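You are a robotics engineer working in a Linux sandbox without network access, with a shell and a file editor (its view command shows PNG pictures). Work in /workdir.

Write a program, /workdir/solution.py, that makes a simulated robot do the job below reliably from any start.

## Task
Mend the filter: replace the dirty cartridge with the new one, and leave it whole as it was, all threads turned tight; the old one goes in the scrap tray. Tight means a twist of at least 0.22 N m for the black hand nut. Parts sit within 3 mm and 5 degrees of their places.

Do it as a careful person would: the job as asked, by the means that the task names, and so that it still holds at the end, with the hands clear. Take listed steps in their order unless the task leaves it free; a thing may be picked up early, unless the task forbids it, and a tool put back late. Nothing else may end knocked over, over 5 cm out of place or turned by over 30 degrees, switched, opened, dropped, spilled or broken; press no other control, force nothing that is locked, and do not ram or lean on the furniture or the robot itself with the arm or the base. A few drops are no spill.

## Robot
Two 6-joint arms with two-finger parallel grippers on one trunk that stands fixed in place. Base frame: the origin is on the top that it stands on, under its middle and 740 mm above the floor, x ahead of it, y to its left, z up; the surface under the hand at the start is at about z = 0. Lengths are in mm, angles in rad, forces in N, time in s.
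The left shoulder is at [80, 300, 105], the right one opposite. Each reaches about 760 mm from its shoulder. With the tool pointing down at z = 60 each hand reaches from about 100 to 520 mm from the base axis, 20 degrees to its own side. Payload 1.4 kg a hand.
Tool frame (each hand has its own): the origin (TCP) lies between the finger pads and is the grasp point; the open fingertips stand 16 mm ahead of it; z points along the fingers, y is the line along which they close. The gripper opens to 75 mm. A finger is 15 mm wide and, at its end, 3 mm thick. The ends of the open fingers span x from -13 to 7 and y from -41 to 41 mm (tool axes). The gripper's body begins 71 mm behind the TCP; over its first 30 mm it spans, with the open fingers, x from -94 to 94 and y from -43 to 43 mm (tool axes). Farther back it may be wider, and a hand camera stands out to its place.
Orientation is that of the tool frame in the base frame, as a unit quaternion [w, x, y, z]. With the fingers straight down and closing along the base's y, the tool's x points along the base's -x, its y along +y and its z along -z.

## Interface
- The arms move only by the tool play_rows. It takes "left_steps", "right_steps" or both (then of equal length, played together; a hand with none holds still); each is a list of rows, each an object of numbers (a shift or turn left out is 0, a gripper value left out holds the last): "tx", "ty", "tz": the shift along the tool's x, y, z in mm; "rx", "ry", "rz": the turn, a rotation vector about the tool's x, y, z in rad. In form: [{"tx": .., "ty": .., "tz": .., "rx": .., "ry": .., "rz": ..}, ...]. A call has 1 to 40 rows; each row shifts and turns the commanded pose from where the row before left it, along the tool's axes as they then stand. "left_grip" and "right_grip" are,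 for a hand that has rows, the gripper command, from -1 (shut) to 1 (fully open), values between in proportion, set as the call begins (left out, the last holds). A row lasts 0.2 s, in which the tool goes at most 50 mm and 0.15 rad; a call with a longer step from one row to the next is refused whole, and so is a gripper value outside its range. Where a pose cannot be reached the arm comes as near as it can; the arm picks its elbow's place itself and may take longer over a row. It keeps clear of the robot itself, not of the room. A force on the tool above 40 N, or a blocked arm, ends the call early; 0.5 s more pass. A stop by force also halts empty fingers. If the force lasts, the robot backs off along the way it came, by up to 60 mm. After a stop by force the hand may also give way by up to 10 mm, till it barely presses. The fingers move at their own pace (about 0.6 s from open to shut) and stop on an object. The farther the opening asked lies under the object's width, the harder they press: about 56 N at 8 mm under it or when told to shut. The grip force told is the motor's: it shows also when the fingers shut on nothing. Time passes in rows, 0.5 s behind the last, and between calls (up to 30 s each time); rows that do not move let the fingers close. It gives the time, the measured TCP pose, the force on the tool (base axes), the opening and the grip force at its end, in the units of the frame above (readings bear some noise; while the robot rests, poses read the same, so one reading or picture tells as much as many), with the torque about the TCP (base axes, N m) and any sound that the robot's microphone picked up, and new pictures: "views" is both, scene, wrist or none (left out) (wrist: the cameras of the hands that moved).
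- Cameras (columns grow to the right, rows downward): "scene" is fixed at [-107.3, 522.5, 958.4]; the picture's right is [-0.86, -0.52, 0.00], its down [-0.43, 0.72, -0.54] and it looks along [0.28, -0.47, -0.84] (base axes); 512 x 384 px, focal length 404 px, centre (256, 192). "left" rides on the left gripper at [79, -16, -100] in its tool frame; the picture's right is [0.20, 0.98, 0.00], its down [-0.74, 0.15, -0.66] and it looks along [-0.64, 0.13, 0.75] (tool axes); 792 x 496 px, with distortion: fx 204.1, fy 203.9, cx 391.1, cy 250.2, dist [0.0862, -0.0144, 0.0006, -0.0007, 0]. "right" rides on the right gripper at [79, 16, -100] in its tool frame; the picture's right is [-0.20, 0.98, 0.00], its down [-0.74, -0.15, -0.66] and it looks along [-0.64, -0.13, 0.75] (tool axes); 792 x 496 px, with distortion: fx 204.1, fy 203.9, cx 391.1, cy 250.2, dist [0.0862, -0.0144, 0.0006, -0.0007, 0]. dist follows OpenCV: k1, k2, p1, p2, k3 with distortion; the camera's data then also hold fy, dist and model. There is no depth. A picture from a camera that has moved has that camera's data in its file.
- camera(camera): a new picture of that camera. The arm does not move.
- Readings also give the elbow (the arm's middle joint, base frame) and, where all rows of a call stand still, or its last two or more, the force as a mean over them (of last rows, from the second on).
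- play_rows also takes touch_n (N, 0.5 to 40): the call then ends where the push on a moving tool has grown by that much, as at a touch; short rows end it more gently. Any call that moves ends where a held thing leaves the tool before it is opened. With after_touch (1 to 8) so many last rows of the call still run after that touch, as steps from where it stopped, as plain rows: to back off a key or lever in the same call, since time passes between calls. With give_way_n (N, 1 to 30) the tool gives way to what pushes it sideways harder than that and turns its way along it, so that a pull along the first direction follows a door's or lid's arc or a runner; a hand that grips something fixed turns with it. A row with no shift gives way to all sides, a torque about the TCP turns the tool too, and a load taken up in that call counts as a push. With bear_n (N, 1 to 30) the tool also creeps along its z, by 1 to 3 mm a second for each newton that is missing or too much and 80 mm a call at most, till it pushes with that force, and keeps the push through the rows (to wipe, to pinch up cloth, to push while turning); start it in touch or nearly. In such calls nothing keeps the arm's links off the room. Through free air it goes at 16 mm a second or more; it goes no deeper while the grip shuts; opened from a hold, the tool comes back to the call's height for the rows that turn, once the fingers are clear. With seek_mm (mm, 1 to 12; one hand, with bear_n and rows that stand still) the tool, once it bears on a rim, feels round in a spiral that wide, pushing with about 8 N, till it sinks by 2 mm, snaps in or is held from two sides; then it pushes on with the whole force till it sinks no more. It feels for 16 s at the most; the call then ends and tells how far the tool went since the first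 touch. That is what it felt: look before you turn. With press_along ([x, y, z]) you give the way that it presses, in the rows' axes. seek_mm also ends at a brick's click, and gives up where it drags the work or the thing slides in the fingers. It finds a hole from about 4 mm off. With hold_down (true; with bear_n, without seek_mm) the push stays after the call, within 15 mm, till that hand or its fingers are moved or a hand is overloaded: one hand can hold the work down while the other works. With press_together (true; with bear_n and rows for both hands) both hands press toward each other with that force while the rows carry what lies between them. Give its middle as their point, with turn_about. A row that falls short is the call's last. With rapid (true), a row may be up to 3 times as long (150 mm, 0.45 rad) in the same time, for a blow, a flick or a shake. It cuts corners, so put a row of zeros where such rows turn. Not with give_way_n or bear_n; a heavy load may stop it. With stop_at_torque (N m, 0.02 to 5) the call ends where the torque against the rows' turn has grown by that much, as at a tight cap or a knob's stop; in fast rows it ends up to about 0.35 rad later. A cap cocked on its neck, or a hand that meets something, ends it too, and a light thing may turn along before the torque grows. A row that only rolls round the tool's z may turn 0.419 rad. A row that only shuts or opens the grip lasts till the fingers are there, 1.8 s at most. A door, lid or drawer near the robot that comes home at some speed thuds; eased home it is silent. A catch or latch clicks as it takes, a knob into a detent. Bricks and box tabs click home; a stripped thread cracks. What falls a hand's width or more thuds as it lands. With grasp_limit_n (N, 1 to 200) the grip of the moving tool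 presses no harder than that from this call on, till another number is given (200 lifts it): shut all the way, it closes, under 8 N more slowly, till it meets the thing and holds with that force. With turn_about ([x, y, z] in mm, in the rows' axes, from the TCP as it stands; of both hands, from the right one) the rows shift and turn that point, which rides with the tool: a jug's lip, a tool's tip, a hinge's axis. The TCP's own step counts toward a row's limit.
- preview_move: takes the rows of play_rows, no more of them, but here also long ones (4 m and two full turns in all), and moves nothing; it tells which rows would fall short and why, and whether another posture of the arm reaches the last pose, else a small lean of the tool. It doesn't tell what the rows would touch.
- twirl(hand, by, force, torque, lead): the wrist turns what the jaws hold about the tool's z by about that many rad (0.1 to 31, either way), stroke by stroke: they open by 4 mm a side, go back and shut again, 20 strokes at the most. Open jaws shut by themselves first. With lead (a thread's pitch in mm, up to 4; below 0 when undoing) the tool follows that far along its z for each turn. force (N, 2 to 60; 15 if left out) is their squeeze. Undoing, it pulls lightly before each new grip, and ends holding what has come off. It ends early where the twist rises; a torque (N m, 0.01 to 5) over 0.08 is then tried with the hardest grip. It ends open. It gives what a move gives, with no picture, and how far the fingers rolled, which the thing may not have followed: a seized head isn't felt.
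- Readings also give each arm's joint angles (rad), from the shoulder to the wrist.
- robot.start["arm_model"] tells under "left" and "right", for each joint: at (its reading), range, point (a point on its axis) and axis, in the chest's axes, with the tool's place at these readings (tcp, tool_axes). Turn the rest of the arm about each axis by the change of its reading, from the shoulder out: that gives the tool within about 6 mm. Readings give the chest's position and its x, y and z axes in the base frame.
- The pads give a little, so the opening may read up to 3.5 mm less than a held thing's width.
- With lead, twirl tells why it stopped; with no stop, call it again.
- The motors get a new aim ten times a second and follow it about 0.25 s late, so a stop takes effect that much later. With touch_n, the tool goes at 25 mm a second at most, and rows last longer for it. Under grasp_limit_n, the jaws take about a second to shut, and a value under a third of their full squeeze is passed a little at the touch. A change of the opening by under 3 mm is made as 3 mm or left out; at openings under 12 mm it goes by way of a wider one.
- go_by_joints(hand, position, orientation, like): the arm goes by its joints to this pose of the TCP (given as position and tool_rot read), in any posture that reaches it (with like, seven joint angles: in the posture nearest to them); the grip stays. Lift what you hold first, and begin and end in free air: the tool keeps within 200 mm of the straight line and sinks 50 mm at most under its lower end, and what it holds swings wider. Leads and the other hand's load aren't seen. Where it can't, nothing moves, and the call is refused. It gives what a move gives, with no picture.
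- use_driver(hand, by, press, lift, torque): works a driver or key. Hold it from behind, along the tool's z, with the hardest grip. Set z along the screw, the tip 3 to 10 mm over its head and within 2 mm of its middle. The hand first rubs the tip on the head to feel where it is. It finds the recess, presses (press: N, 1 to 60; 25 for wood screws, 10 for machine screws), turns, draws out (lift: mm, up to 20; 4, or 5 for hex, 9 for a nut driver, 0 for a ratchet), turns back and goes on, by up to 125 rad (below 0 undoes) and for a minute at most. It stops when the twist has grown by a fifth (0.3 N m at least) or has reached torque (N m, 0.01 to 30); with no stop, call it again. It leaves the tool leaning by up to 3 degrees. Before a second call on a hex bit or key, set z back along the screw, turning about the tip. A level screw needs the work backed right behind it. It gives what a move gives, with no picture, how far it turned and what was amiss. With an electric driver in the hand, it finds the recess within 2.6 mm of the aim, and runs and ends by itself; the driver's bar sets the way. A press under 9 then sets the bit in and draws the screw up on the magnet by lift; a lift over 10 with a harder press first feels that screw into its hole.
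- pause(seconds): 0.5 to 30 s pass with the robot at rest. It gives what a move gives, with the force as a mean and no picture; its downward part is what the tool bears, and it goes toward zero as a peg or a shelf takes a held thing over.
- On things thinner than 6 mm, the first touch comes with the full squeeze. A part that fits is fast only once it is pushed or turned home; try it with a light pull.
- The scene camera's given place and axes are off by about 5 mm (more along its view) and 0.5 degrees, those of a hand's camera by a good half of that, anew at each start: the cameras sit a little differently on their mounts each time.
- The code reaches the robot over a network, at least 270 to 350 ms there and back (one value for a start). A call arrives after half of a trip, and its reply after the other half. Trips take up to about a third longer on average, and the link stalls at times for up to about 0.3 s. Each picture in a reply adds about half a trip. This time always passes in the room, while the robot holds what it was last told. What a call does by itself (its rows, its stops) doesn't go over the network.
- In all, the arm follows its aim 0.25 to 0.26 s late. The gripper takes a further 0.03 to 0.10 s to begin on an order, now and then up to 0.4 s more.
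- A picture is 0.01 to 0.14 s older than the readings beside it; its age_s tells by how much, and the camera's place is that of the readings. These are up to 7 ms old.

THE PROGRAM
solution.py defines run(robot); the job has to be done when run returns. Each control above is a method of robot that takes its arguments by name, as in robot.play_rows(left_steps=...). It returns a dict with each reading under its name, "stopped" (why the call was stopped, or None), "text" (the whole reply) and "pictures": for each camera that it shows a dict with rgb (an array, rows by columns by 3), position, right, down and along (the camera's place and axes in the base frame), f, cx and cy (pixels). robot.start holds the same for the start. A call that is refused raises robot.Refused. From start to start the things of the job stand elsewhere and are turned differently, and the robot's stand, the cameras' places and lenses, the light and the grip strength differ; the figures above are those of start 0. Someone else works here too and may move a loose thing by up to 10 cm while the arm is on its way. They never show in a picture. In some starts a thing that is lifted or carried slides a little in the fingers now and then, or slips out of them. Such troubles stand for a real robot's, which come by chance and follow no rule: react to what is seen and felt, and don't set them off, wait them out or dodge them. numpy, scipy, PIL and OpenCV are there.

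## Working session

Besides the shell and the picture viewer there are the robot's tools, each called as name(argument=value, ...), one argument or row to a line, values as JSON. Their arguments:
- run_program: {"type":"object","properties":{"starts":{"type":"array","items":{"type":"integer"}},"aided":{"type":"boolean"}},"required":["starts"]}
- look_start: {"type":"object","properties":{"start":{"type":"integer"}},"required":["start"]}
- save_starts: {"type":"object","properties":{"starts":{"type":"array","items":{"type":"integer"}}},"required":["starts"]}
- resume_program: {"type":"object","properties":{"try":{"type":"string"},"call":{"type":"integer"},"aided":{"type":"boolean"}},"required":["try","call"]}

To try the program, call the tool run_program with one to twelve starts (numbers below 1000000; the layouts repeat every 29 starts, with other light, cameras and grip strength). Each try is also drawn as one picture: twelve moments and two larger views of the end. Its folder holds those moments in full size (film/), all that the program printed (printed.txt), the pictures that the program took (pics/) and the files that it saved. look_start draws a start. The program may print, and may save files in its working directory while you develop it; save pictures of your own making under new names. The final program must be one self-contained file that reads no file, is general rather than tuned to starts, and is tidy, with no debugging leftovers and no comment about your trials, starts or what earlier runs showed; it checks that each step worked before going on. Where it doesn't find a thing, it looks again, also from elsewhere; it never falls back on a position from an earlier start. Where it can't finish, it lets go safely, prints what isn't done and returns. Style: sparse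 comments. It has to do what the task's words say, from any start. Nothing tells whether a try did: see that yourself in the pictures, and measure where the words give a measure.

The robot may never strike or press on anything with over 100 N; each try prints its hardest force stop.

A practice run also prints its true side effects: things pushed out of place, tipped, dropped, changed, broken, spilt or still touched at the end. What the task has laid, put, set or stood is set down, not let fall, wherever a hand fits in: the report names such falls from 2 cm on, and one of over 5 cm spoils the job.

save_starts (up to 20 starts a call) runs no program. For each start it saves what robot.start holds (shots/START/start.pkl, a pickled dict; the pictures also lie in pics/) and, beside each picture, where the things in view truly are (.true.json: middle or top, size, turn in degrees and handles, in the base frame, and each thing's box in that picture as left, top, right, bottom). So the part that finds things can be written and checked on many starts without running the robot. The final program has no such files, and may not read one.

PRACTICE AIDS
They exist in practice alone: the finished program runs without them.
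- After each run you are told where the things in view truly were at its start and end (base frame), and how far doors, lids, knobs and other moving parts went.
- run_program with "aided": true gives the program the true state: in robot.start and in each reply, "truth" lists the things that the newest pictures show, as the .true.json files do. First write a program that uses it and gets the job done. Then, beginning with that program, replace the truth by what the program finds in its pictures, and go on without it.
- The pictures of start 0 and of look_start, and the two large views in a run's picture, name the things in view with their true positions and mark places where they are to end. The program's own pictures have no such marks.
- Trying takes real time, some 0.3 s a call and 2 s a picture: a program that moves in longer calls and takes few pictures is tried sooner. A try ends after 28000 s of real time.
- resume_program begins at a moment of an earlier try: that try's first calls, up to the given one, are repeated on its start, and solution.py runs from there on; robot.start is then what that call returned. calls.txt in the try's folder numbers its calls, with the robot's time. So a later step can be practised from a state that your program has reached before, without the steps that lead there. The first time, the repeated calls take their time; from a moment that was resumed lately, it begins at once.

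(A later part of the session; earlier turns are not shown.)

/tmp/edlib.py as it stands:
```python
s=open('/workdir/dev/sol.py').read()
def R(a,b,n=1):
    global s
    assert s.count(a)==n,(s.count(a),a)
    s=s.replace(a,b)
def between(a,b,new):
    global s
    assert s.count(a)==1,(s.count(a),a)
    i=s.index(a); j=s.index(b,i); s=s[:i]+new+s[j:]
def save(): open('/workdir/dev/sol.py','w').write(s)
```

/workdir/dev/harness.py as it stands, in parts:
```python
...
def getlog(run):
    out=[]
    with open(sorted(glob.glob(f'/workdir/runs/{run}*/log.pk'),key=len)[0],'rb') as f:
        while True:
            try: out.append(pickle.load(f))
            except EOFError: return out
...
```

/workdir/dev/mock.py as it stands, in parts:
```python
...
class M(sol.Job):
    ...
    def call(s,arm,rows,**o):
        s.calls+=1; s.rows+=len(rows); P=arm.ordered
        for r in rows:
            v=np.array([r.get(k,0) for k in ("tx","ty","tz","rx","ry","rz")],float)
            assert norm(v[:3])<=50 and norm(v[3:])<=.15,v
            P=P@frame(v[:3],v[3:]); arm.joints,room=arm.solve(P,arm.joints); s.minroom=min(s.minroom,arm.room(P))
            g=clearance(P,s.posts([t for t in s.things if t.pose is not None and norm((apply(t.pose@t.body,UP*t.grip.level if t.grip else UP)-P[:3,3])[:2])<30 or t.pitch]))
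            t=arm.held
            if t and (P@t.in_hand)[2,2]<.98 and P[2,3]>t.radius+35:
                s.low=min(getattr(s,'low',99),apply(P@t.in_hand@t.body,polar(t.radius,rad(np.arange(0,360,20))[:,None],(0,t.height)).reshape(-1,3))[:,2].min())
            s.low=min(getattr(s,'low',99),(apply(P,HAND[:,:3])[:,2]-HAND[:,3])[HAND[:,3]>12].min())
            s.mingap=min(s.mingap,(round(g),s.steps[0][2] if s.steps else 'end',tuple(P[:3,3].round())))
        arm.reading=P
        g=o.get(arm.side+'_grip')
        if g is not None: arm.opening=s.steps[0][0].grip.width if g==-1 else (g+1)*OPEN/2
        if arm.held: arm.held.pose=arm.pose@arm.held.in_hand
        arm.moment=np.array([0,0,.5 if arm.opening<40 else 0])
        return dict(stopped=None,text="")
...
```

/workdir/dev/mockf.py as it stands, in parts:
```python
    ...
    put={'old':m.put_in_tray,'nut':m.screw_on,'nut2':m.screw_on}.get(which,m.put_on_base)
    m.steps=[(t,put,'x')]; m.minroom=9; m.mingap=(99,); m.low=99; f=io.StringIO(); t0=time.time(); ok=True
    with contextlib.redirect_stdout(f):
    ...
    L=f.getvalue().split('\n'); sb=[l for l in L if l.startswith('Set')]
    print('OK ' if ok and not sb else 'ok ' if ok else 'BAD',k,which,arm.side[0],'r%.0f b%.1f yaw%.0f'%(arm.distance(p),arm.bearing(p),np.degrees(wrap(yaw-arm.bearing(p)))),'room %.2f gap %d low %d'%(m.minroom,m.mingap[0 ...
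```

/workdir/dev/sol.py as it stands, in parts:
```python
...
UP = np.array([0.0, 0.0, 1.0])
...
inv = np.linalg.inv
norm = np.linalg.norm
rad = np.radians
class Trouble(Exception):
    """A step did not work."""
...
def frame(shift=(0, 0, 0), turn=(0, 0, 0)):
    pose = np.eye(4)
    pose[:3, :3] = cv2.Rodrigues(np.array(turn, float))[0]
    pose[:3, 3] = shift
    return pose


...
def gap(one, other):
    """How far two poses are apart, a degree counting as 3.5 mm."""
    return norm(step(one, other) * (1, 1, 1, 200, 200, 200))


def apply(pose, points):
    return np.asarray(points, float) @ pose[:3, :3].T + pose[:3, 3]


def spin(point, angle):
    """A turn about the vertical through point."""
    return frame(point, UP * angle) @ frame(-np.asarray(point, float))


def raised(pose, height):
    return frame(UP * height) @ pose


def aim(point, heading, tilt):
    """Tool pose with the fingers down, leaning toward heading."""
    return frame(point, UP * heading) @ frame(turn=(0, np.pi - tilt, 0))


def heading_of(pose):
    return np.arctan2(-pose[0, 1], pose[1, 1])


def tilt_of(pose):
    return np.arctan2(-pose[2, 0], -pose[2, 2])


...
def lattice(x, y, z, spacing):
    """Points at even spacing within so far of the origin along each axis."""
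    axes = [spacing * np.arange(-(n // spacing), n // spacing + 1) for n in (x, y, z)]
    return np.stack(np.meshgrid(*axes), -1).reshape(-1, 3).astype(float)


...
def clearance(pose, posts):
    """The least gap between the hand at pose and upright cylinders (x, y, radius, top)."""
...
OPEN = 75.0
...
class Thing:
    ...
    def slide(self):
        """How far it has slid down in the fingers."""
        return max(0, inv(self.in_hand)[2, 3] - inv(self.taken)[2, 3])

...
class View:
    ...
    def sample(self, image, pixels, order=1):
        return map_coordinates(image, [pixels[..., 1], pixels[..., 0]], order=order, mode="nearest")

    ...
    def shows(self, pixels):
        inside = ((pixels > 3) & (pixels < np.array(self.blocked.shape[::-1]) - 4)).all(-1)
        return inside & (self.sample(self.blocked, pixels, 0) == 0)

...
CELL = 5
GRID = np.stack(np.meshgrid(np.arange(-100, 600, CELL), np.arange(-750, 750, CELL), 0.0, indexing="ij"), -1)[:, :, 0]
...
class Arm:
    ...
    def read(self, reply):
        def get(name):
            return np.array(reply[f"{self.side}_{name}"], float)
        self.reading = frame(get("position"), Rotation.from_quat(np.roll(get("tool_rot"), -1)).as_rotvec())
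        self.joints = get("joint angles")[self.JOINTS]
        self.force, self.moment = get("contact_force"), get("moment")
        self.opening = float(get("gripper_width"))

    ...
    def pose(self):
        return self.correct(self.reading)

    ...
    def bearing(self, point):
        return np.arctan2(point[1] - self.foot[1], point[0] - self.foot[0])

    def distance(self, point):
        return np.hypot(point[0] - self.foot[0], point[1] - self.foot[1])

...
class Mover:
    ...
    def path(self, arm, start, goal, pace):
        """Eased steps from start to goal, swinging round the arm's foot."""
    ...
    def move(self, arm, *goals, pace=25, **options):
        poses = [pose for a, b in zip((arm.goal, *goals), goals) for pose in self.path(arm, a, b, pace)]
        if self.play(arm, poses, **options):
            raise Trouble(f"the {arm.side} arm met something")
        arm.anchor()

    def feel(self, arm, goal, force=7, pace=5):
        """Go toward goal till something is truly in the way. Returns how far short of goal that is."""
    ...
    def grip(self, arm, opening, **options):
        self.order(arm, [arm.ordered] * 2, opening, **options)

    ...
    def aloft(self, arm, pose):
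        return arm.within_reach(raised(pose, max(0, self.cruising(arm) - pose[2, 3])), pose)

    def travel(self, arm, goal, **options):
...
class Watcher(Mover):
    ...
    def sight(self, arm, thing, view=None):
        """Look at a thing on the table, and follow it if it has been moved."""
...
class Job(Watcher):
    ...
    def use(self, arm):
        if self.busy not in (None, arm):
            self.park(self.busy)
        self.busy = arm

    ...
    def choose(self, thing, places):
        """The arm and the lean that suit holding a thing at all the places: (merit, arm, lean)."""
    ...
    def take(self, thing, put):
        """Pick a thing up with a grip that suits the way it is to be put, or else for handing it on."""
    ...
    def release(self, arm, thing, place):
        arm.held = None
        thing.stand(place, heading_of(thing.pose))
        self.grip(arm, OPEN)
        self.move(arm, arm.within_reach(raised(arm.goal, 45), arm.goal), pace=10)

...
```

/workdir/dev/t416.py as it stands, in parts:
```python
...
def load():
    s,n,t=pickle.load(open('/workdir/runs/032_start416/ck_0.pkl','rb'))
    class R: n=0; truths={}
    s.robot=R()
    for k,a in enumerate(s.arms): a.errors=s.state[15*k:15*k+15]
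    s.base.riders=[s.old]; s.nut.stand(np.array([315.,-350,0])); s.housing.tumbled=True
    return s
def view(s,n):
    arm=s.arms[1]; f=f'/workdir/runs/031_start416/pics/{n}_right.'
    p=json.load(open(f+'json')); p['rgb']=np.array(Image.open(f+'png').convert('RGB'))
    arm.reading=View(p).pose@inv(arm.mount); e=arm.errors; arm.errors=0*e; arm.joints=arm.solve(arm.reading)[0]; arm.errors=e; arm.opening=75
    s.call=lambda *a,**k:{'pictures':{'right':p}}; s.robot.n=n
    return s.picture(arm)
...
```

```bash
cd /workdir/dev && nproc && (for s in 1 2 3 4; do OMP_NUM_THREADS=1 OPENBLAS_NUM_THREADS=1 timeout 500 python mockf.py $s 14 housing > /tmp/mf$s.txt 2>&1 & done; wait); cat /tmp/mf?.txt | cut -c1-3 | sort | uniq -c; cat /tmp/mf?.txt | grep -v '^OK' | cut -c1-190; cat exp3.py exp3.txt; cat exp6.py
```

```text
2
     40 OK 
     16 ok 
ok  13 housing l r396 b1.1 yaw17 room 0.06 gap 10 low 19 6s | tilt -10.0 turn -0.62 merit 13 | d803 308 42 lean 80 turn 0.5 ['Setback with the housing: no hand can get at it']
ok  16 housing l r393 b0.7 yaw67 room 0.04 gap 23 low 18 6s | tilt -10.0 turn 0.25 merit 24 | d910 319 42 lean 80 turn 0.5 ['Setback with the housing: no hand can get at it']
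ok  16 housing l r394 b0.3 yaw52 room 0.04 gap 23 low 18 6s | tilt -10.0 turn 0.25 merit 24 | d798 319 42 lean 80 turn 0.5 ['Setback with the housing: no hand can get at it']
ok  6 housing r r290 b-0.5 yaw-11 room -0.04 gap 46 low 19 5s | tilt -10.0 turn -0.58 merit 35 | d241 241 42 lean 80 turn 0.5 ['Setback with the housing: no hand can get at it']
ok  27 housing l r273 b-0.3 yaw9 room 0.03 gap 54 low 18 6s | tilt -10.0 turn -0.64 merit -5 | d361 334 40 lean 80 turn 0.75 ['Setback with the housing: no hand can get at it']
ok  5 housing r r299 b-0.8 yaw24 room 0.04 gap 16 low 19 5s | tilt -10.0 turn -0.55 merit 18 | d342 317 42 lean 80 turn 0.5 ['Setback with the housing: no hand can get at it']
ok  19 housing l r316 b1.1 yaw2 room 0.04 gap 46 low 18 6s | tilt -10.0 turn 0.74 merit 34 | d1048 307 42 lean 80 turn 0.5 ['Setback with the housing: no hand can get at it']
ok  20 housing l r343 b0.2 yaw32 room 0.06 gap -6 low 18 6s | tilt -10.0 turn -0.27 merit -81 | d673 296 42 lean 80 turn 0.5 ['Setback with the housing: no hand can get at it']
ok  2 housing r r350 b-1.2 yaw-6 room 0.00 gap 46 low 19 5s | tilt -10.0 turn -0.69 merit 34 | d458 288 42 lean 80 turn 0.5 ['Setback with the housing: no hand can get at it']
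ok  23 housing r r304 b-1.0 yaw32 room 0.05 gap -5 low 18 5s | tilt -10.0 turn 0.17 merit -73 | d171 272 42 lean 80 turn 0.5 ['Setback with the housing: no hand can get at it']
ok  27 housing l r365 b1.1 yaw11 room 0.03 gap 54 low 18 6s | tilt -10.0 turn -0.64 merit -5 | d759 334 40 lean 80 turn 0.75 ['Setback with the housing: no hand can get at it']
ok  8 housing l r388 b0.8 yaw41 room 0.04 gap 46 low 18 5s | tilt -10.0 turn 0.16 merit 32 | d928 317 42 lean 80 turn 0.5 ['Setback with the housing: no hand can get at it']
ok  3 housing r r359 b-0.6 yaw27 room 0.07 gap 16 low 18 5s | tilt -10.0 turn -0.28 merit 14 | d279 284 42 lean 80 turn 0.5 ['Setback with the housing: no hand can get at it']
ok  15 housing l r347 b-0.7 yaw28 room 0.04 gap 46 low 19 6s | tilt -10.0 turn -0.91 merit 33 | d236 306 42 lean 80 turn 0.5 ['Setback with the housing: no hand can get at it']
ok  23 housing r r373 b-0.3 yaw102 room 0.05 gap -5 low 18 6s | tilt -10.0 turn 0.17 merit -73 | d166 272 42 lean 80 turn 0.5 ['Setback with the housing: no hand can get at it']
ok  27 housing l r233 b-0.3 yaw-38 room 0.03 gap 54 low 18 6s | tilt -10.0 turn -0.64 merit -5 | d367 334 40 lean 80 turn 0.75 ['Setback with the housing: no hand can get at it']
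"""stops after STOP steps; logs the base's true place after every stroke"""
from wrap import *
import contextlib
STOP=eval(open('/workdir/dev/exp3.txt').read())
class Job(Job):
    def mark(s):
        print('==== STEP',s.steps[0][2],'call',s.robot.n)
        if 6-len(s.steps)>=STOP: raise End
    def call(s,arm,rows,**a):
        if 'views' not in a and s.robot.n>40 and norm((arm.pose[:3,3]-s.base.place)[:2])<40 and arm.pose[2,3]<175:
            r=Base.call(s,arm,rows,views='both',**a)
            P=arm.pose; o={k.replace(arm.side+'_',''):round(v,2) for k,v in a.items()}
            T={t['name']:t for t in r.get('truth') or []}
            g=lambda n:(T[n]['centre'],T[n]['yaw'],T[n]['tilt']) if n in T else None
            print(s.robot.n,arm.side[0],len(rows),o or '','p',P[:3,3].round(1),'h%.2f'%wrap(heading_of(P)-arm.bearing(P[:3,3])),'F',arm.force,'M',arm.moment,'w',arm.opening,(r['stopped'] or '')[:60],'B',g('water filter base'),'N',g('black hand nut'))
            return r
        return super().call(arm,rows,**a)
sol.Job=Job
def run(robot):
    try:
        with open('log.txt','w',buffering=1) as f, contextlib.redirect_stdout(f): sol.run(Rec(robot))
    except End: pass
    finally: print(''.join(l for l in open('log.txt') if l.startswith(('Setback','The ','Gave','REPLAY')))[-900:])
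6
from wrap import *
import wrap as _w,sys,contextlib
W=sys.modules['wrap']
old=W.Job.mark
def mark(s): old(s); raise End
W.Job.mark=mark
def run(robot):
    try: W.run(robot)
    except End: pass
```

```bash
cd /workdir/runs && grep -h -B1 -A2 "out of reach" 0[12]*/log.txt 03*/log.txt 2>/dev/null | cut -c1-330 | head -40; cat ../dev/exp4.py ../dev/exp5.py ../dev/res.py ../dev/res.txt; cat 032_start416/printed.txt | tail -3; ls 032_start416
```

```text
"""state from a logged run of the same start (up to a step), then goes on from the resumed moment with a lost housing"""
from exp3 import *
import exp3, io, sys
W=sys.modules["wrap"]
class Pre(exp3.Job):
    def debug(s,*a): pass
    def mark(s):
        if len(s.steps)==5: raise End
def run(robot):
    s=Pre(Rec(None,getlog('028_start323')))
    with contextlib.redirect_stdout(io.StringIO()):
        try: s.mend()
        except End: pass
    s.__class__=Live
    s.robot=Rec(robot)
    for a in s.arms: a.read(robot.start); a.anchor()
    s.unmount(s.housing); s.housing.stand(np.array([300.,400,0])); s.housing.tumbled=True
    try:
        with open('log.txt','w',buffering=1) as f, contextlib.redirect_stdout(f):
            s.find(s.housing); s.transfer(s.housing,s.put_aside); s.withdraw()
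    except Trouble as e: print('GAVE UP',e)
    finally: print(''.join(l for l in open('log.txt') if l.startswith(('Setback','The ','Gave','search','take','spot')))[-2500:])
class Live(W.Job): pass
"""turns the nut upside down on purpose, then lets the program set it right"""
from res import *
import res
class Job(res.Job):
    blind=False
    def sight(s,arm,thing,view=None):
        if s.blind and thing is s.nut and thing.pitch==2:
            thing.pitch=0; ok=super().sight(arm,thing,view); thing.pitch=2; return ok
        return super().sight(arm,thing,view)
    def check_hold(s,arm,view=None):
        return True if s.blind else super().check_hold(arm,view)
    def set_down(s,arm,thing,spot,heading):
        try: super().set_down(arm,thing,spot,heading)
        finally: print('#### TRUTH',thing.pitch,s.robot.truths.get('black hand nut'))
    def mend(s):
        s.survey(); s.transfer(s.nut,s.put_aside); print('==== STEP call',s.robot.n)
        n=s.nut
        for rnd in range(3):
            if s.robot.truths['black hand nut']['tilt']<30:
                n.pitch=2; s.blind=True
                try:
                    s.take(n,s.put_aside); s.put_aside(n.arm,n)
                except Trouble as e: print('#### invert 1:',e)
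                try:
                    s.blind=False; n.tumbled=True; s.find(n); print('#### found pitch',n.pitch,heading_of(n.pose),s.robot.truths['black hand nut'])
                    if n.pitch==1:
                        n.pose=n.pose@frame(turn=UP*np.pi); s.blind=True; n.tumbled=False
                        keep=s.sight; s.sight=lambda *a:True
                        try: s.take(n,s.put_aside); s.put_aside(n.arm,n)
                        finally: del s.sight
                except Trouble as e: print('#### invert 2:',e)
            s.blind=False; n.tumbled=True; s.find(n); print('#### START',n.pitch,s.robot.truths['black hand nut'])
            s.transfer(n,s.put_aside); print('#### RESULT',s.robot.truths['black hand nut'])
        raise End
sol.Job=Job
"""resume: replays RUN up to UPTO with the present code, then goes on"""
from wrap import *
import contextlib
RUN,UPTO,*STOP=eval(open('/workdir/dev/res.txt').read())
class Job(Job):
    def mark(s):
        print('==== STEP',s.steps[0][2],'call',s.robot.n)
        if STOP and s.robot.n>UPTO and 6-len(s.steps)>=STOP[0]: raise End
    def debug(s,*a):
        if s.robot.n>UPTO: super().debug(*a)
sol.Job=Job
def run(robot):
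    try:
        with open('log.txt','w',buffering=1) as f, contextlib.redirect_stdout(f): sol.run(Rec(robot,getlog(RUN),UPTO))
    except End: pass
    finally: print(''.join(l for l in open('log.txt') if l.startswith(('Setback','The ','Gave','REPLAY')))[-900:])
'028_start316',157

calls.txt
ck_0.pkl
dbg
film
film.png
log.pk
log.txt
pics
printed.txt
solution.py
```

```bash
cd /workdir/dev && python - <<'EOF'
from harness import *
import glob,re
seen=0
for f in sorted(glob.glob('/workdir/runs/*/log.pk')):
    run=f.split('/')[-2]
    try: L=getlog(run)
    except Exception as e: continue
    for i,(n,k,r) in enumerate(L):
        if 'reach' in r.get('text',''):
            seen+=1
            if seen<12: print(run,i,n,r['stopped'],[l[:420] for l in r['text'].split('\n') if 'reach' in l])
print(seen)
EOF
python - <<'EOF'
import json,glob,numpy as np
for f in sorted(glob.glob('/workdir/runs/031_start416/pics/2*.json')):
    p=json.load(open(f)); print(f[-14:],np.round(p['position']),np.round(p['along'],2))
EOF
```

```text
018_start10 625 play_rows None ['right hand out of reach, approached as far as the arm can: row 1 (row 1: joint 4 at its end (1 is at the shoulder); short by 7.0 mm and 0.0 rad)']
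018_start10 627 play_rows None ["right hand out of reach, approached as far as the arm can: row 22 (row 22: the arm would meet the robot's body; short by 4.0 mm and 0.052 rad)"]
018_start10 629 play_rows None ["right hand out of reach, approached as far as the arm can: row 1 (row 1: the arm would meet the robot's body; short by 3.0 mm and 0.017 rad)"]
018_start10 630 play_rows None ["right hand out of reach, approached as far as the arm can: row 1 (row 1: the arm would meet the robot's body; short by 4.0 mm and 0.017 rad)"]
018_start10 631 play_rows None ["right hand out of reach, approached as far as the arm can: row 1 (row 1: the arm would meet the robot's body; short by 5.0 mm and 0.105 rad)"]
018_start10 633 play_rows None ["right hand out of reach, approached as far as the arm can: row 1 (row 1: the arm would meet the robot's body; short by 3.0 mm and 0.017 rad)"]
018_start10 634 play_rows None ["right hand out of reach, approached as far as the arm can: row 1 (row 1: the arm would meet the robot's body; short by 4.0 mm and 0.105 rad)"]
018_start10 635 play_rows None ["right hand out of reach, approached as far as the arm can: row 1 (row 1: the arm would meet the robot's body; short by 4.0 mm and 0.105 rad)"]
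018_start10 636 play_rows None ["right hand out of reach, approached as far as the arm can: row 1 (row 1: the arm would meet the robot's body; short by 5.0 mm and 0.105 rad)"]
018_start10 653 play_rows None ['right hand out of reach, approached as far as the arm can: row 4 (row 4: joint 4 at its end (1 is at the shoulder); short by 6.0 mm and 0.0 rad)']
018_start10 654 play_rows None ['right hand out of reach, approached as far as the arm can: row 1 (row 1: joint 4 at its end (1 is at the shoulder); short by 26.0 mm and 0.0 rad)']
61
200_right.json [113. -89. 256.] [ 0.66  0.74 -0.15]
203_right.json [113. -87. 205.] [ 0.65  0.74 -0.15]
206_right.json [114. -87. 224.] [ 0.65  0.74 -0.15]
209_right.json [114. -91. 344.] [ 0.65  0.74 -0.16]
217_right.json [ 110. -314.  267.] [ 0.78 -0.54 -0.32]
221_right.json [ 200. -206.  197.] [ 0.59 -0.19 -0.78]
225_right.json [  91. -233.  278.] [ 0.92  0.18 -0.36]
229_right.json [ 195. -209.  192.] [ 0.61 -0.19 -0.77]
```

View /workdir/runs/031_start416/film.png

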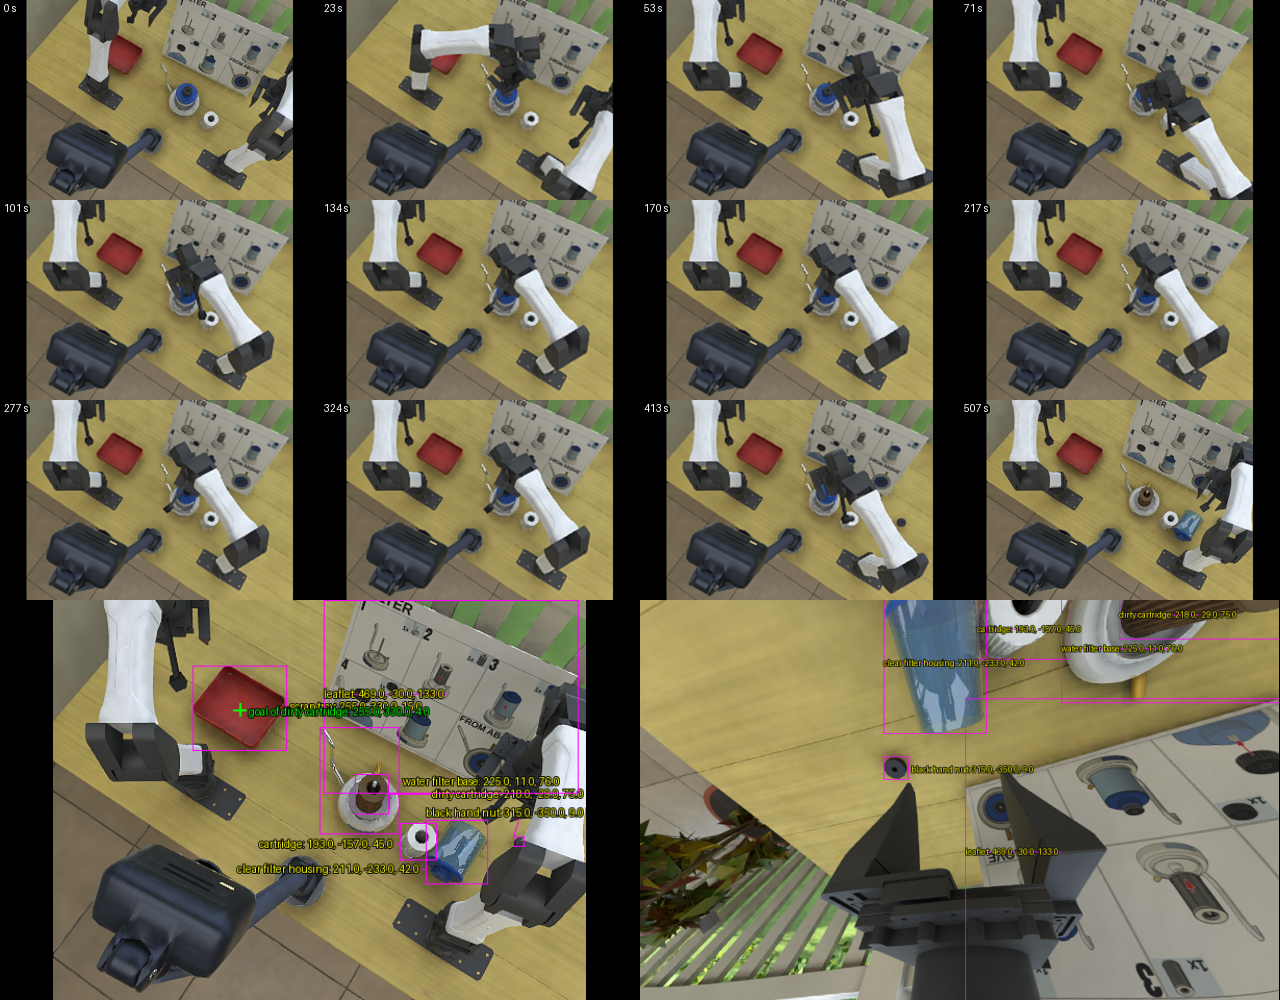

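```bash
cd /tmp && cat > e35.py <<'EOF'
from edlib import *
R('''from collections import namedtuple
''','''from collections import namedtuple
from itertools import product
''')
R('''        self.deep_blue = b > 1.75 * r + 5
''','''        self.deep_blue = b > 1.7 * r
''')
R('''            if not solid.shade:
                continue
''','''            if not solid.shade or solid.shade == "hole" and abs(eye[2] - solid.profile[0][1]) < 0.25 * norm(eye[:2]):
                continue
''')
R('''            votes = []
            free =''','''            votes, cap = [], []
            free =''')
R('''                votes.append(np.tanh(fall / 0.2) * view.shows(pixels))
''','''                votes.append(np.tanh(fall / 0.2) * view.shows(pixels))
                if shade == "blue" and thing.pitch:
                    cap.append(view.sample(view.deep_blue, pixels - 3 * normal, 0))
''')
R('''/ (sum(v.shape[1] for v in votes) + 8)
''','''/ (sum(v.shape[1] for v in votes) + 8)
                if cap:
                    # the housing's clear wall is bluish too, so its open end could pass for the cap
                    scores *= np.clip(4 * np.hstack(cap).mean(1), 0.4, 1)
''')
R('''            stopped = bool(reply["stopped"]) or "out of reach" in reply["text"]
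''','''            stopped = bool(reply["stopped"]) or "out of reach" in reply["text"] and gap(arm.reading, part[-1]) > 25
''')
R('''    def carried(self, place, heading):
''','''    def straddle(self, back, tilt):
        """The tool's pose with a finger on each side of it as it lies; on a wide thing the tips rest above the axis."""
        rise = np.sqrt(self.radius ** 2 - OPEN ** 2 / 4) + 3 if self.radius > OPEN / 2 else -6
        return self.pose @ aim(UP * (self.radius + rise), back, tilt) @ frame((0, 0, -13))

    def carried(self, place, heading):
''')
R('''    def stance(self, arm, thing, place, tilt):
''','''    def merit(self, arm, poses, higher, posts):
        room, clear = arm.room(*poses, *higher), min(clearance(pose, posts) for pose in poses)
        return min(clear, 30) + 5 * min(clear - 10, 0) + 100 * min(room, 0.15) + 3000 * min(room - 0.03, 0)

    def stance(self, arm, thing, place, tilt):
''')
between('''            room, clear = arm.room(*poses, *higher), min(clearance(pose, posts) for pose in poses)
            merit =''','''        return max(options)''','''            options.append((self.merit(arm, poses, higher, posts) - 6 * abs(heading - arm.bearing(place)), heading))
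''')
R('''    def vacant_spot(self, arm, thing, low):
        """Bare table in the arm's easy reach, well in from the edge and away from all else; for a low way there, close by."""
        bare = cv2.morphologyEx(self.bare.astype(np.uint8), cv2.MORPH_CLOSE, np.ones((3, 3)))
        space = cv2.distanceTransform(bare, cv2.DIST_L2, 5) * CELL
        posts = self.posts([thing])
''','''    def space(self, spot):
        """How far the bare table reaches round a spot."""
        bare = cv2.morphologyEx(self.bare.astype(np.uint8), cv2.MORPH_CLOSE, np.ones((3, 3)))
        return CELL * map_coordinates(cv2.distanceTransform(bare, cv2.DIST_L2, 5), (spot - GRID[0, 0])[:2, None] / CELL, order=0)[0]

    def vacant_spot(self, arm, thing, low):
        """Bare table in the arm's easy reach, well in from the edge and away from all else; for a low way there, close by."""
        posts = self.posts([thing])
''')
R('''            free = space[tuple(((spot - GRID[0, 0])[:2] / CELL).astype(int))]
''','')
R("apart = 2 * min(free, 90)","apart = 2 * min(self.space(spot), 90)")
R('''    # ------------------------------------------------------------ taking
''','''    def drag_end(self, arm, thing, hold):
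        """The tool's pose after the shortest clear slide that leaves a fallen thing easy to take, or None."""
        def gaps(pose):
            spine = apply(pose @ inv(hold) @ thing.pose, np.outer((-0.4, 0, 0.4), (thing.height, 0, 0)))
            aside = norm(spine[:, None, :2] - posts[:, :2], axis=-1) - posts[:, 2] - thing.radius
            return np.array([aside.min(), clearance(pose, posts)])

        posts, moved = self.posts([thing]), copy(thing)
        least = np.minimum(gaps(hold) - 2, 10)
        slides = product(lattice(240, 240, 0, 40), np.arange(-2, 2.1, 0.5))
        for shift, turn in sorted(slides, key=lambda slide: norm(slide[0]) + 60 * abs(slide[1])):
            change = frame(shift) @ spin(thing.place, turn)
            moved.pose, end = change @ thing.pose, change @ hold
            if (180 < arm.distance(moved.place) < 400 and gaps(end).min() > 20 and self.space(moved.place) > 60
                    and arm.room(end, raised(end, 90)) > 0.08 and self.choose(moved, [moved.place])[0] > 10
                    and all((gaps(pose) > least).all() and arm.room(pose) > 0.02 for pose in self.path(arm, hold, end, 25))):
                return end
        return None

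    # ------------------------------------------------------------ taking
''')
R('''from collections import namedtuple
''','''from collections import namedtuple
from copy import copy
''')
R('''            if merit < -200 and not mounted:
''','''            if thing.pitch == 1 and merit < -20 and self.drag(thing):
                continue
            if merit < -200 and not mounted:
''')
R('''    def approach(self, arm, thing, heading, tilt):
''','''    def drag(self, thing):
        """Straddle a fallen thing and slide it to where it is easy to take. False if there is no way to."""
        posts = self.posts([thing])
        holds = [(arm, thing.straddle(back, tilt)) for arm, back, tilt in product(self.arms, (0, np.pi), rad((15, 25, 35)))]
        options = [(self.merit(arm, [hold], [raised(hold, 90)], posts), arm, hold) for arm, hold in holds]
        for merit, arm, hold in sorted(options, key=lambda option: -option[0])[:4]:
            end = self.drag_end(arm, thing, hold) if merit > -60 else None
            if end is not None:
                break
        else:
            return False
        print("drag", thing.name, arm.side, round(merit), hold[:3, 3].round(), np.degrees([tilt_of(hold), heading_of(hold), heading_of(end)]).round(), end[:3, 3].round())  # dbg
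        self.use(arm)
        self.travel(arm, self.aloft(arm, hold), grip=OPEN)
        within = inv(thing.pose) @ hold
        if self.sight(arm, thing) and (thing.pitch != 1 or gap(thing.pose @ within, hold) > 40):
            return True
        hold = thing.pose @ within
        if self.feel(arm, raised(hold, -3), 6) > 12:
            raise Trouble("the fingers met something on the way down")
        self.grip(arm, 0, grasp_limit_n=15)
        self.move(arm, raised(end, arm.pose[2, 3] - end[2, 3]), pace=8)
        self.release(arm, thing, (end @ inv(within))[:3, 3])
        return True

    def approach(self, arm, thing, heading, tilt):
''')
save()
EOF
python e35.py; grep -n "def release" -A6 /workdir/dev/sol.py
```

```text
1253:    def release(self, arm, thing, place):
1254-        arm.held = None
1255-        thing.stand(place, heading_of(thing.pose))
1256-        self.grip(arm, OPEN)
1257-        self.move(arm, arm.within_reach(raised(arm.goal, 45), arm.goal), pace=10)
1258-
1259-    def set_down(self, arm, thing, spot, heading):
```

```bash
cd /tmp && cat > e36.py <<'EOF'
from edlib import *
R('''from copy import copy
''','')
between('''    def drag_end(self, arm, thing, hold):''','''    # ------------------------------------------------------------ taking''','''    def drag_end(self, arm, thing, hold):
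        """The tool's pose after the shortest clear slide that leaves a fallen thing easy to take, or None."""
        def gaps(pose):
            spine = apply(pose @ inv(hold) @ start, np.outer((-0.4, 0, 0.4), (thing.height, 0, 0)))
            aside = norm(spine[:, None, :2] - posts[:, :2], axis=-1) - posts[:, 2] - thing.radius
            return np.array([aside.min(), clearance(pose, posts)])

        posts, start, found = self.posts([thing]), thing.pose, None
        least = np.minimum(gaps(hold) - 2, 10)
        slides = product(lattice(240, 240, 0, 40), np.arange(-2, 2.1, 0.5))
        for shift, turn in sorted(slides, key=lambda slide: norm(slide[0]) + 60 * abs(slide[1])):
            change = frame(shift) @ spin(start[:3, 3], turn)
            thing.pose, end = change @ start, change @ hold
            if (180 < arm.distance(thing.place) < 400 and gaps(end).min() > 20 and self.space(thing.place) > 60
                    and arm.room(end, raised(end, 90)) > 0.08 and self.choose(thing, [thing.place])[0] > 10
                    and all((gaps(pose) > least).all() and arm.room(pose) > 0.02 for pose in self.path(arm, hold, end, 25))):
                found = end
                break
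        thing.pose = start
        return found

''')
between('''        hold = thing.pose @ within
''','''    def approach(''','''        if self.feel(arm, raised(thing.pose @ within, -3), 6) > 12:
            raise Trouble("the fingers met something on the way down")
        self.grip(arm, 0, grasp_limit_n=15)
        if arm.opening < min(2 * thing.radius, OPEN) - 10:
            raise Trouble("the fingers did not get a hold on it")
        self.move(arm, raised(end, arm.pose[2, 3] - end[2, 3]), pace=8)
        thing.pose = end @ inv(within)
        self.release(arm, thing, thing.place)
        return True

''')
R("(-45, 45, -35, 35, -25, -10)),","(-45, 45, -35, 35, -25)),")
save()
EOF
python e36.py; cd /workdir/dev; python - <<'EOF'
s=open('mock.py').read()
s=s.replace("        if arm.held: arm.held.pose=","        if o.get('grasp_limit_n')==15: arm.opening=min(75,2*s.steps[0][0].radius)\n        if arm.held: arm.held.pose=")
open('mock.py','w').write(s)
s=open('mockf.py').read()
s=s.replace("    m.steps=[(t,put,'x')]; m.minroom","    def rec(thing): raise Trouble('setback')\n    m.recover=rec\n    m.steps=[(t,put,'x')]; m.minroom")
s=s.replace("sb[:1] or ''","sb[:1] or '',[l[5:] for l in L if l.startswith('drag')] or ''")
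open('mockf.py','w').write(s)
EOF
python t416.py; (for s in 1 2; do OMP_NUM_THREADS=1 OPENBLAS_NUM_THREADS=1 timeout 500 python mockf.py $s 28 housing > /tmp/mf$s.txt 2>&1 & done; wait); cat /tmp/mf[12].txt | cut -c1-3 | sort | uniq -c; cat /tmp/mf[12].txt | grep -E '^BAD|housing.*housing|Error' | cut -c1-230
```

```text
[ 0.23  0.64  1.12  8.69 -3.02 -2.01]
217 [ 221.7  -369.07  200.66] 20.240073585113144
search housing [(0.39, [228.0, -246.0], 0, 0), (0.27, [238.0, -236.0], 0, 1)]
False
176 0.0 [0. 0.] -0.0
-4 0.14033647 [ 197. -223.] 8.0
225 [ 213.72 -234.4   208.04] 17.6979527189591
search housing [(0.33, [222.0, -238.0], 0, 0), (0.73, [214.0, -238.0], 176, 1)]
225   see housing n 73 match 1.00 med 0.18 surprise 5 at [ 213.8 -237.1    1.2] tilt [ 0.4 -0. ] 
True
176 0.7062061 [ 215. -237.] 176.0
-4 0.17479134 [ 225. -243.] 5.0
      3 BAD
     53 OK 
OK  13 housing l r396 b1.1 yaw17 room 0.04 gap 36 low 17 19s | tilt -25.0 turn -1.32 merit 13 | d148 308 45 lean 65 turn -0.0  ['housing left 45 [236. 651.  76.] [15. 81. -5.] [153. 574.  76.]']
OK  14 housing r r208 b-0.3 yaw-49 room 0.04 gap 52 low 18 5s | tilt -25.0 turn -1.18 merit 21 | d21 338 42 lean 65 turn -0.5  ['housing right 45 [ 257. -358.   76.] [ 15. -66. -95.] [ 259. -398.   76.]']
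OK  19 housing l r305 b0.8 yaw35 room 0.04 gap 35 low 18 19s | tilt -25.0 turn 1.23 merit 21 | d50 280 45 lean 65 turn -0.0  ['housing left 45 [268. 519.  76.] [ 15.  82. 139.] [151. 520.  76.]']
OK  16 housing l r393 b0.7 yaw67 room 0.03 gap 29 low 18 13s | tilt -25.0 turn 1.32 merit 20 | d118 306 45 lean 65 turn -0.0  ['housing left 45 [373. 534.  75.] [ 35. 105. 133.] [216. 536.  75.]']
OK  10 housing r r285 b-1.0 yaw54 room 0.04 gap 63 low 18 4s | tilt -25.0 turn 1.36 merit 24 | d55 318 45 lean 65 turn 0.0  ['housing right 45 [ 207. -542.   76.] [15. -4. 24.] [ 207. -503.   76.]']
BAD 16 housing l r394 b0.3 yaw52 room 9.00 gap 99 low 99 60s |  ['Setback with the housing: no hand can get at it'] 
OK  6 housing r r290 b-0.5 yaw-11 room 0.05 gap 25 low 18 11s | tilt -25.0 turn -1.33 merit 16 | d103 336 45 lean 65 turn -0.0  ['housing right 45 [ 317. -427.   76.] [ 15. -38. -95.] [ 320. -385.   76.]']
OK  27 housing l r273 b-0.3 yaw9 room 0.04 gap 34 low 18 7s | tilt -25.0 turn 1.22 merit 21 | d94 285 42 lean 65 turn 0.5  ['housing left 45 [317. 218.  76.] [15. -8. 49.] [278. 215.  76.]']
OK  0 housing r r210 b-0.7 yaw56 room 0.05 gap 46 low 19 4s | tilt -25.0 turn 1.12 merit 22 | d75 300 42 lean 65 turn -0.5  ['housing right 45 [ 210. -443.   76.] [25. 13. 13.] [ 170. -443.   76.]']
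OK  1 housing r r386 b-1.1 yaw-72 room 0.03 gap 21 low 18 4s | tilt -25.0 turn -1.3 merit 22 | d147 332 45 lean 65 turn -0.0  ['housing right 29 [ 223. -648.   76.] [  25. -137. -137.] [ 183. -528.   76.]']
OK  18 housing l r206 b-0.3 yaw-157 room 0.07 gap 26 low 21 4s | tilt 35.0 turn -0.18 merit 37 | d131 297 33 lean -55 turn 2.0  ['housing left 41 [251. 243.  75.] [ 35.   7. -22.] [332. 247.  75.]']
OK  10 housing r r189 b-0.7 yaw8 room 0.05 gap 65 low 19 5s | tilt -25.0 turn 1.14 merit 23 | d48 313 42 lean 65 turn -0.5  ['housing right 40 [ 204. -417.   76.] [ 15. -31.  27.] [ 204. -420.   76.]']
OK  4 housing l r351 b1.0 yaw4 room 0.05 gap 32 low 18 32s | tilt -25.0 turn -1.23 merit 22 | d176 231 45 lean 65 turn 0.0  ['housing left 45 [249. 592.  76.] [15. 61. 33.] [  8. 513.  76.]']
OK  3 housing r r175 b-1.0 yaw-133 room 0.04 gap 95 low 25 4s | tilt 45.0 turn 0.92 merit 37 | d90 329 32 lean -45 turn -2.0  ['housing right 45 [ 143. -450.   76.] [ 25. -13. -13.] [ 143. -490.   76.]']
OK  11 housing r r344 b-1.0 yaw-60 room 0.06 gap 53 low 18 4s | tilt -25.0 turn -1.3 merit 23 | d165 335 45 lean 65 turn 0.0  ['housing right 45 [ 236. -592.   76.] [  25. -120. -120.] [ 236. -472.   76.]']
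OK  18 housing l r288 b-0.5 yaw-90 room 0.03 gap 31 low 18 4s | tilt 35.0 turn 1.27 merit 32 | d124 286 33 lean -55 turn 2.0  ['housing left 23 [316. 166.  76.] [15. 63. 63.] [356. 246.  76.]']
OK  14 housing r r272 b-0.1 yaw56 room 0.04 gap 25 low 17 5s | tilt -25.0 turn 1.04 merit 14 | d105 321 42 lean 65 turn -0.5  ['housing right 45 [ 326. -342.   76.] [15. 48. 48.] [ 246. -342.   76.]']
OK  7 housing r r213 b-1.1 yaw-20 room 0.03 gap 65 low 18 6s | tilt -25.0 turn -1.11 merit 21 | d118 328 42 lean 65 turn -0.5  ['housing right 45 [ 162. -483.   76.] [  15.  -81. -110.] [ 204. -444.   76.]']
OK  5 housing r r299 b-0.8 yaw24 room 0.05 gap 75 low 18 7s | tilt -25.0 turn 1.32 merit 21 | d42 330 45 lean 65 turn 0.0  ['housing right 45 [ 257. -522.   76.] [ 15. -24.  33.] [ 257. -485.   76.]']
OK  19 housing l r316 b1.1 yaw2 room 0.04 gap 19 low 18 26s | tilt -25.0 turn -1.33 merit 12 | d84 315 45 lean 65 turn -0.0  ['housing left 45 [196. 581.  76.] [ 15.  66. -20.] [194. 506.  76.]']
OK  11 housing r r213 b-0.4 yaw25 room 0.04 gap 43 low 17 13s | tilt -25.0 turn 1.05 merit 18 | d15 324 42 lean 65 turn -0.5  ['housing right 45 [ 255. -377.   76.] [15.  4. 61.] [ 257. -300.   76.]']
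OK  7 housing r r179 b0.5 yaw-43 room 0.06 gap 44 low 18 7s | tilt -25.0 turn -1.29 merit 23 | d80 330 45 lean 65 turn -0.0  ['housing right 45 [ 213. -215.   76.] [ 25. -16. -73.] [ 297. -291.   76.]']
BAD 2 housing r r376 b0.8 yaw-87 room 9.00 gap 99 low 99 4s |  ['Setback with the housing: no hand can get at it'] 
BAD 20 housing l r343 b0.2 yaw32 room 9.00 gap 99 low 99 44s |  ['Setback with the housing: no hand can get at it'] 
OK  28 housing r r222 b0.5 yaw-6 room 0.04 gap -16 low 25 5s | tilt 45.0 turn -1.1 merit 31 | d292 55 25 lean -45 turn 2.0  ['housing right 45 [ 256. -204.   76.] [15. 20. 48.] [ 257. -205.   76.]']
OK  2 housing r r350 b-1.2 yaw-6 room 0.06 gap 66 low 18 6s | tilt -25.0 turn -1.3 merit 23 | d177 335 45 lean 65 turn 0.0  ['housing right 45 [ 196. -619.   76.] [  15.  -73. -131.] [ 199. -500.   76.]']
OK  10 housing r r243 b-1.1 yaw22 room 0.04 gap 39 low 17 7s | tilt -25.0 turn 1.25 merit 20 | d9 315 45 lean 65 turn 0.0  ['housing right 45 [ 172. -513.   76.] [ 15. -40.  18.] [ 211. -516.   76.]']
OK  12 housing r r254 b0.1 yaw179 room 0.07 gap 60 low 23 4s | tilt 45.0 turn -0.51 merit 39 | d34 254 33 lean -45 turn 2.0  ['housing right 45 [ 310. -286.   76.] [ 15.   2. -26.] [ 311. -284.   76.]']
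OK  25 housing l r324 b1.0 yaw77 room 0.04 gap 28 low 18 15s | tilt -25.0 turn 1.32 merit 22 | d81 281 45 lean 65 turn -0.0  ['housing left 39 [247. 563.  76.] [ 25. 132. 161.] [ 89. 565.  76.]']
OK  3 housing r r313 b-0.3 yaw-3 room 0.05 gap 25 low 18 18s | tilt -25.0 turn 1.33 merit 17 | d63 338 45 lean 65 turn -0.0  ['housing right 45 [ 358. -384.   76.] [ 15. -19.  67.] [ 320. -348.   76.]']
OK  14 housing r r324 b-0.7 yaw-47 room 0.05 gap 45 low 18 5s | tilt -25.0 turn -1.33 merit 22 | d88 337 45 lean 65 turn 0.0  ['housing right 45 [ 306. -508.   76.] [  15.  -87. -116.] [ 268. -468.   76.]']
OK  18 housing l r205 b-0.3 yaw40 room 0.05 gap 2 low 22 11s | tilt 35.0 turn 0.44 merit 35 | d363 16 17 lean -55 turn -2.0  ['housing left -4 [255. 245.  76.] [ 15.  25. -90.] [298. 210.  76.]']
OK  2 housing r r232 b-0.6 yaw5 room 0.04 gap 66 low 17 10s | tilt -25.0 turn 1.22 merit 13 | d75 331 45 lean 65 turn -0.0  ['housing right 45 [ 251. -425.   76.] [ 15. -28.  29.] [ 251. -468.   76.]']
```

```bash
cd /workdir/runs && grep -E "^take .* pitch [12]" */log.txt | cut -c1-170 | awk '{k=$1$2$3$4; c[k]++; if(c[k]<=3) print}' | head -40; sed -n 325,372p 028_start323/log.txt | cut -c1-200
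```

```text
028_start323/log.txt:take housing pitch 1 False left [258. 537.  -2.] tilt -10.0 turn -1.44 merit -43 spout 99
029_start323/log.txt:take housing pitch 1 True left [374. 221.  -2.] tilt -10.0 turn -0.08 merit -840 spout 98
029_start323/log.txt:take housing pitch 1 True right [489. 629.  -0.] tilt 45.0 turn 0.79 merit -3168 spout 98
029_start323/log.txt:take housing pitch 1 True right [492. 632.  -2.] tilt 45.0 turn 0.77 merit -3168 spout 98
030_start316/log.txt:take nut pitch 2 True right [ 326. -302.   -4.] tilt 45.0 turn 0.0 merit 42 spout 61
030_start316/log.txt:take nut pitch 2 True right [ 341. -340.   -3.] tilt 45.0 turn -0.0 merit 42 spout 61
030_start316/log.txt:take nut pitch 1 True right [ 368. -331.   -1.] tilt -45.0 turn -1.37 merit -163 spout 61
030_start316/log.txt:take nut pitch 1 True right [ 369. -335.   -1.] tilt -45.0 turn -1.39 merit -125 spout 61
030_start316/log.txt:take nut pitch 1 True right [ 361. -327.   -4.] tilt -45.0 turn -1.38 merit -57 spout 61
030_start316/log.txt:take nut pitch 2 True right [ 348. -329.   -3.] tilt 45.0 turn -0.0 merit 42 spout 61
Setback with the housing: the housing left the fingers
270 t711 l 2 {'grip': 1.0} p [172.1 587.3 255.1] h0.00 F [-0.8 -1.   0.6] M [-0.03  0.02 -0.02] w 74.5 0.1 
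271 t712 l 1  p [172.1 587.3 255.1] h0.00 F [-0.2  0.9 -0.4] M [0.04 0.01 0.  ] w 74.5 0.0 
272 t716 l 14  p [138.3 458.  199.3] h-0.01 F [-1.5  0.2  0.5] M [ 0.    0.01 -0.03] w 74.5 0.0 
search housing [(0.33, [238.0, 504.0], 0, 0), (0.71, [257.0, 535.0], -32, 1)]
273   see housing n 34 match 0.94 med 0.26 surprise 3 at [257.8 536.5  -2.4] tilt [ 0.1 -0. ] truth [255.0, 535.0, 42.0] -13.0 90 
take housing pitch 1 False left [258. 537.  -2.] tilt -10.0 turn -1.44 merit -43 spout 99
274 t730 l 30 {'grip': 1.0} p [306.7 503.1 154. ] h-1.25 F [-0.6  0.8  0.7] M [-0.02 -0.04  0.  ] w 74.5 0.1 
275 t732 l 4  p [304.4 504.8  86.5] h-1.27 F [-1.  -0.1  1.3] M [-0.03  0.   -0.01] w 74.5 0.1 
search housing [(0.26, [251.0, 533.0], 0, 0), (0.78, [256.0, 537.0], -32, 1)]
276   see housing n 62 match 0.90 med 0.21 surprise 0 at [255.  537.2  -0. ] tilt [ 0.1 -0. ] truth [255.0, 535.0, 42.0] -13.0 90 
277 t739 l 8 {'touch_n': 10} p [301.3 508.   47.5] h-1.28 F [-1.9 -0.4  1.6] M [-0.02 -0.01 -0.03] w 74.5 0.1 
278 t740 l 2  p [301.4 508.4  46.8] h-1.28 F [-1.3 -0.4  0.4] M [0.   0.01 0.  ] w 74.5 0.1 
279   see housing n 46 match 0.82 med 0.33 surprise 13 at [258.  535.   -4.6] tilt [ 0.3 -0.2] truth [255.0, 535.0, 42.0] -13.0 90 
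280 t743 l 2  p [305.4 507.   43.3] h-1.24 F [-2.6 -0.3  0. ] M [ 0.    0.03 -0.01] w 74.5 0.0 
281 t744 l 2  p [305.9 505.9  42.5] h-1.24 F [-2.1  0.5  0.4] M [ 0.04  0.   -0.03] w 74.5 0.1 
282 t746 l 2 {'grasp_limit_n': 45, 'grip': -1.0} p [306.7 505.6  41.8] h-1.23 F [-3.3 -0.7 -0.9] M [ 0.   -0.04 -0.03] w 41.0 50.7 
283 t748 l 4  p [308.6 506.1  59.1] h-1.22 F [ 0.9  1.3 -3.6] M [ 0.01 -0.12 -0.02] w 41.0 49.9 
hold 0.65 0.66 [-7.95  0.   -0.03  0.    0.07  0.  ]
284   see housing n 52 match 0.77 med 0.08 surprise 2 at [209.6 564.9  61.9] tilt [ 49.  -29.5] truth [258.0, 535.0, 58.0] 1.0 89 
spot [201. 576.   0.] 309 40 lean 83 turn -0.75
285 t751 l 5  p [310.5 507.   99.5] h-1.22 F [-1.3 -1.2 -3.8] M [ 0.04 -0.06 -0.03] w 41.0 50.0 
286 t760 l 40 {'touch_n': 12} p [198.6 574.5 159.1] h-0.76 F [-0.4  2.3 -0.2] M [-0.04  0.05  0.04] w 41.0 49.9 
287 t761 l 2 {'touch_n': 12} p [195.8 575.9 160.9] h-0.75 F [-0.6  1.3 -0.4] M [ 0.    0.04 -0.01] w 41.0 50.1 
288 t763 l 4 {'touch_n': 10} p [198.4 576.9 146. ] h-0.76 F [-0.6 -1.2  0.5] M [-0.01  0.05  0.06] w 41.0 49.4 
hold 0.6 0.59 [-1.43 -0.67 -0.38 -0.01  0.02 -0.  ]
289   see housing n 58 match 0.95 med 0.09 surprise 0 at [201.  576.1  31. ] tilt [-0.2  0.2] truth [200.0, 576.0, 90.0] 30.0 3 
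290 t766 l 3 {'touch_n': 10} p [199.9 574.5 136.2] h-0.75 F [ 0.2 -0.8 -0.2] M [-0.05  0.01 -0.04] w 41.0 49.9 
291 t769 l 10 {'touch_n': 5} p [200.8 576.9 114.5] h-0.76 F [-0.5  2.4 -1.7] M [ 0.05  0.   -0.04] w 41.0 49.8 stopped in row 10 (left hand): the force on the tool changed by as much as was asked; the
292 t770 l 2  p [201.1 577.1 114.2] h-0.76 F [-0.4 -2.4  1.1] M [-0.05  0.08  0.03] w 41.0 50.5 
293 t771 l 3 {'touch_n': 5} p [201.  577.  114.2] h-0.76 F [-1.   2.5  0.1] M [ 0.01 -0.01 -0.04] w 41.0 50.3 stopped in row 3 (left hand): the force on the tool changed by as much as was asked; the c
294 t773 l 2  p [201.1 576.6 114.1] h-0.75 F [-0.6  1.6 -0.5] M [-0.06  0.02 -0.05] w 41.0 50.2 
295 t774 l 2 {'grip': 1.0} p [200.7 577.1 113.9] h-0.75 F [ 0.  -0.5 -1.6] M [-0.03 -0.05 -0.05] w 75.1 0.0 
296 t776 l 5  p [199.5 576.7 158.3] h-0.75 F [ 0.9  0.5 -1.1] M [0.02 0.02 0.02] w 75.1 0.0 
297   see housing n 119 match 0.75 med 0.19 surprise 8 at [202.5 579.9  -1.1] tilt [ 0.3 -0.4] truth [202.0, 577.0, 57.0] 0.0 0 
take housing pitch 0 True left [202. 580.  -1.] tilt 35.0 turn 0.0 merit 42 spout 99
298 t782 l 16 {'grip': 1.0} p [201.1 576.7 200.8] h-0.01 F [-2.1 -0.7 -1.5] M [ 0.05 -0.06 -0.03] w 75.1 0.0 
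299   see housing n 99 match 0.99 med 0.19 surprise 3 at [205.  580.6  -1.1] tilt [ 0.3 -0.1] truth [202.0, 577.0, 57.0] 0.0 0 
300 t785 l 3  p [201.8 575.1 157.4] h0.00 F [0.4 2.5 1.8] M [-0.04  0.03 -0.04] w 75.1 0.1 
301   see housing n 115 match 1.00 med 0.16 surprise 3 at [205.1 580.   -1.2] tilt [ 0.3 -0.1] truth [202.0, 577.0, 57.0] 0.0 0 
302 t789 l 8 {'touch_n': 10} p [203.4 575.2 120.8] h0.01 F [-1.5  0.5  1.2] M [-0.06  0.03 -0.04] w 75.1 0.1 
303 t790 l 2  p [203.5 575.  119.4] h0.01 F [-0.6  0.   1.3] M [-0.03  0.01 -0.03] w 75.1 0.0 
304   see housing n 137 match 0.98 med 0.20 surprise 4 at [204.8 580.2  -1.3] tilt [ 0.4 -0.1] truth [202.0, 577.0, 57.0] 0.0 0 
305 t793 l 2  p [202.5 575.3 118. ] h0.01 F [ 0.3 -0.4  0.7] M [-0.05 -0.01 -0.01] w 75.1 0.1 
306 t795 l 2 {'grasp_limit_n': 45, 'grip': -1.0} p [202.4 575.4 117.9] h0.01 F [0.5 1.5 3.5] M [-0.03 -0.01 -0.03] w 40.5 49.6 
307 t797 l 5  p [202.  575.5 134.5] h0.01 F [-1.3 -0.8 -3.7] M [ 0.   -0.06  0.01] w 40.5 50.2 
hold 0.82 0.8 [ 0.  0.  0. -0. -0.  0.]
308   see housing n 113 match 0.98 med 0.16 surprise 0 at [203.5 579.5  15.5] tilt [1.  0.1] truth [201.0, 577.0, 73.0] 16.0 0 
```

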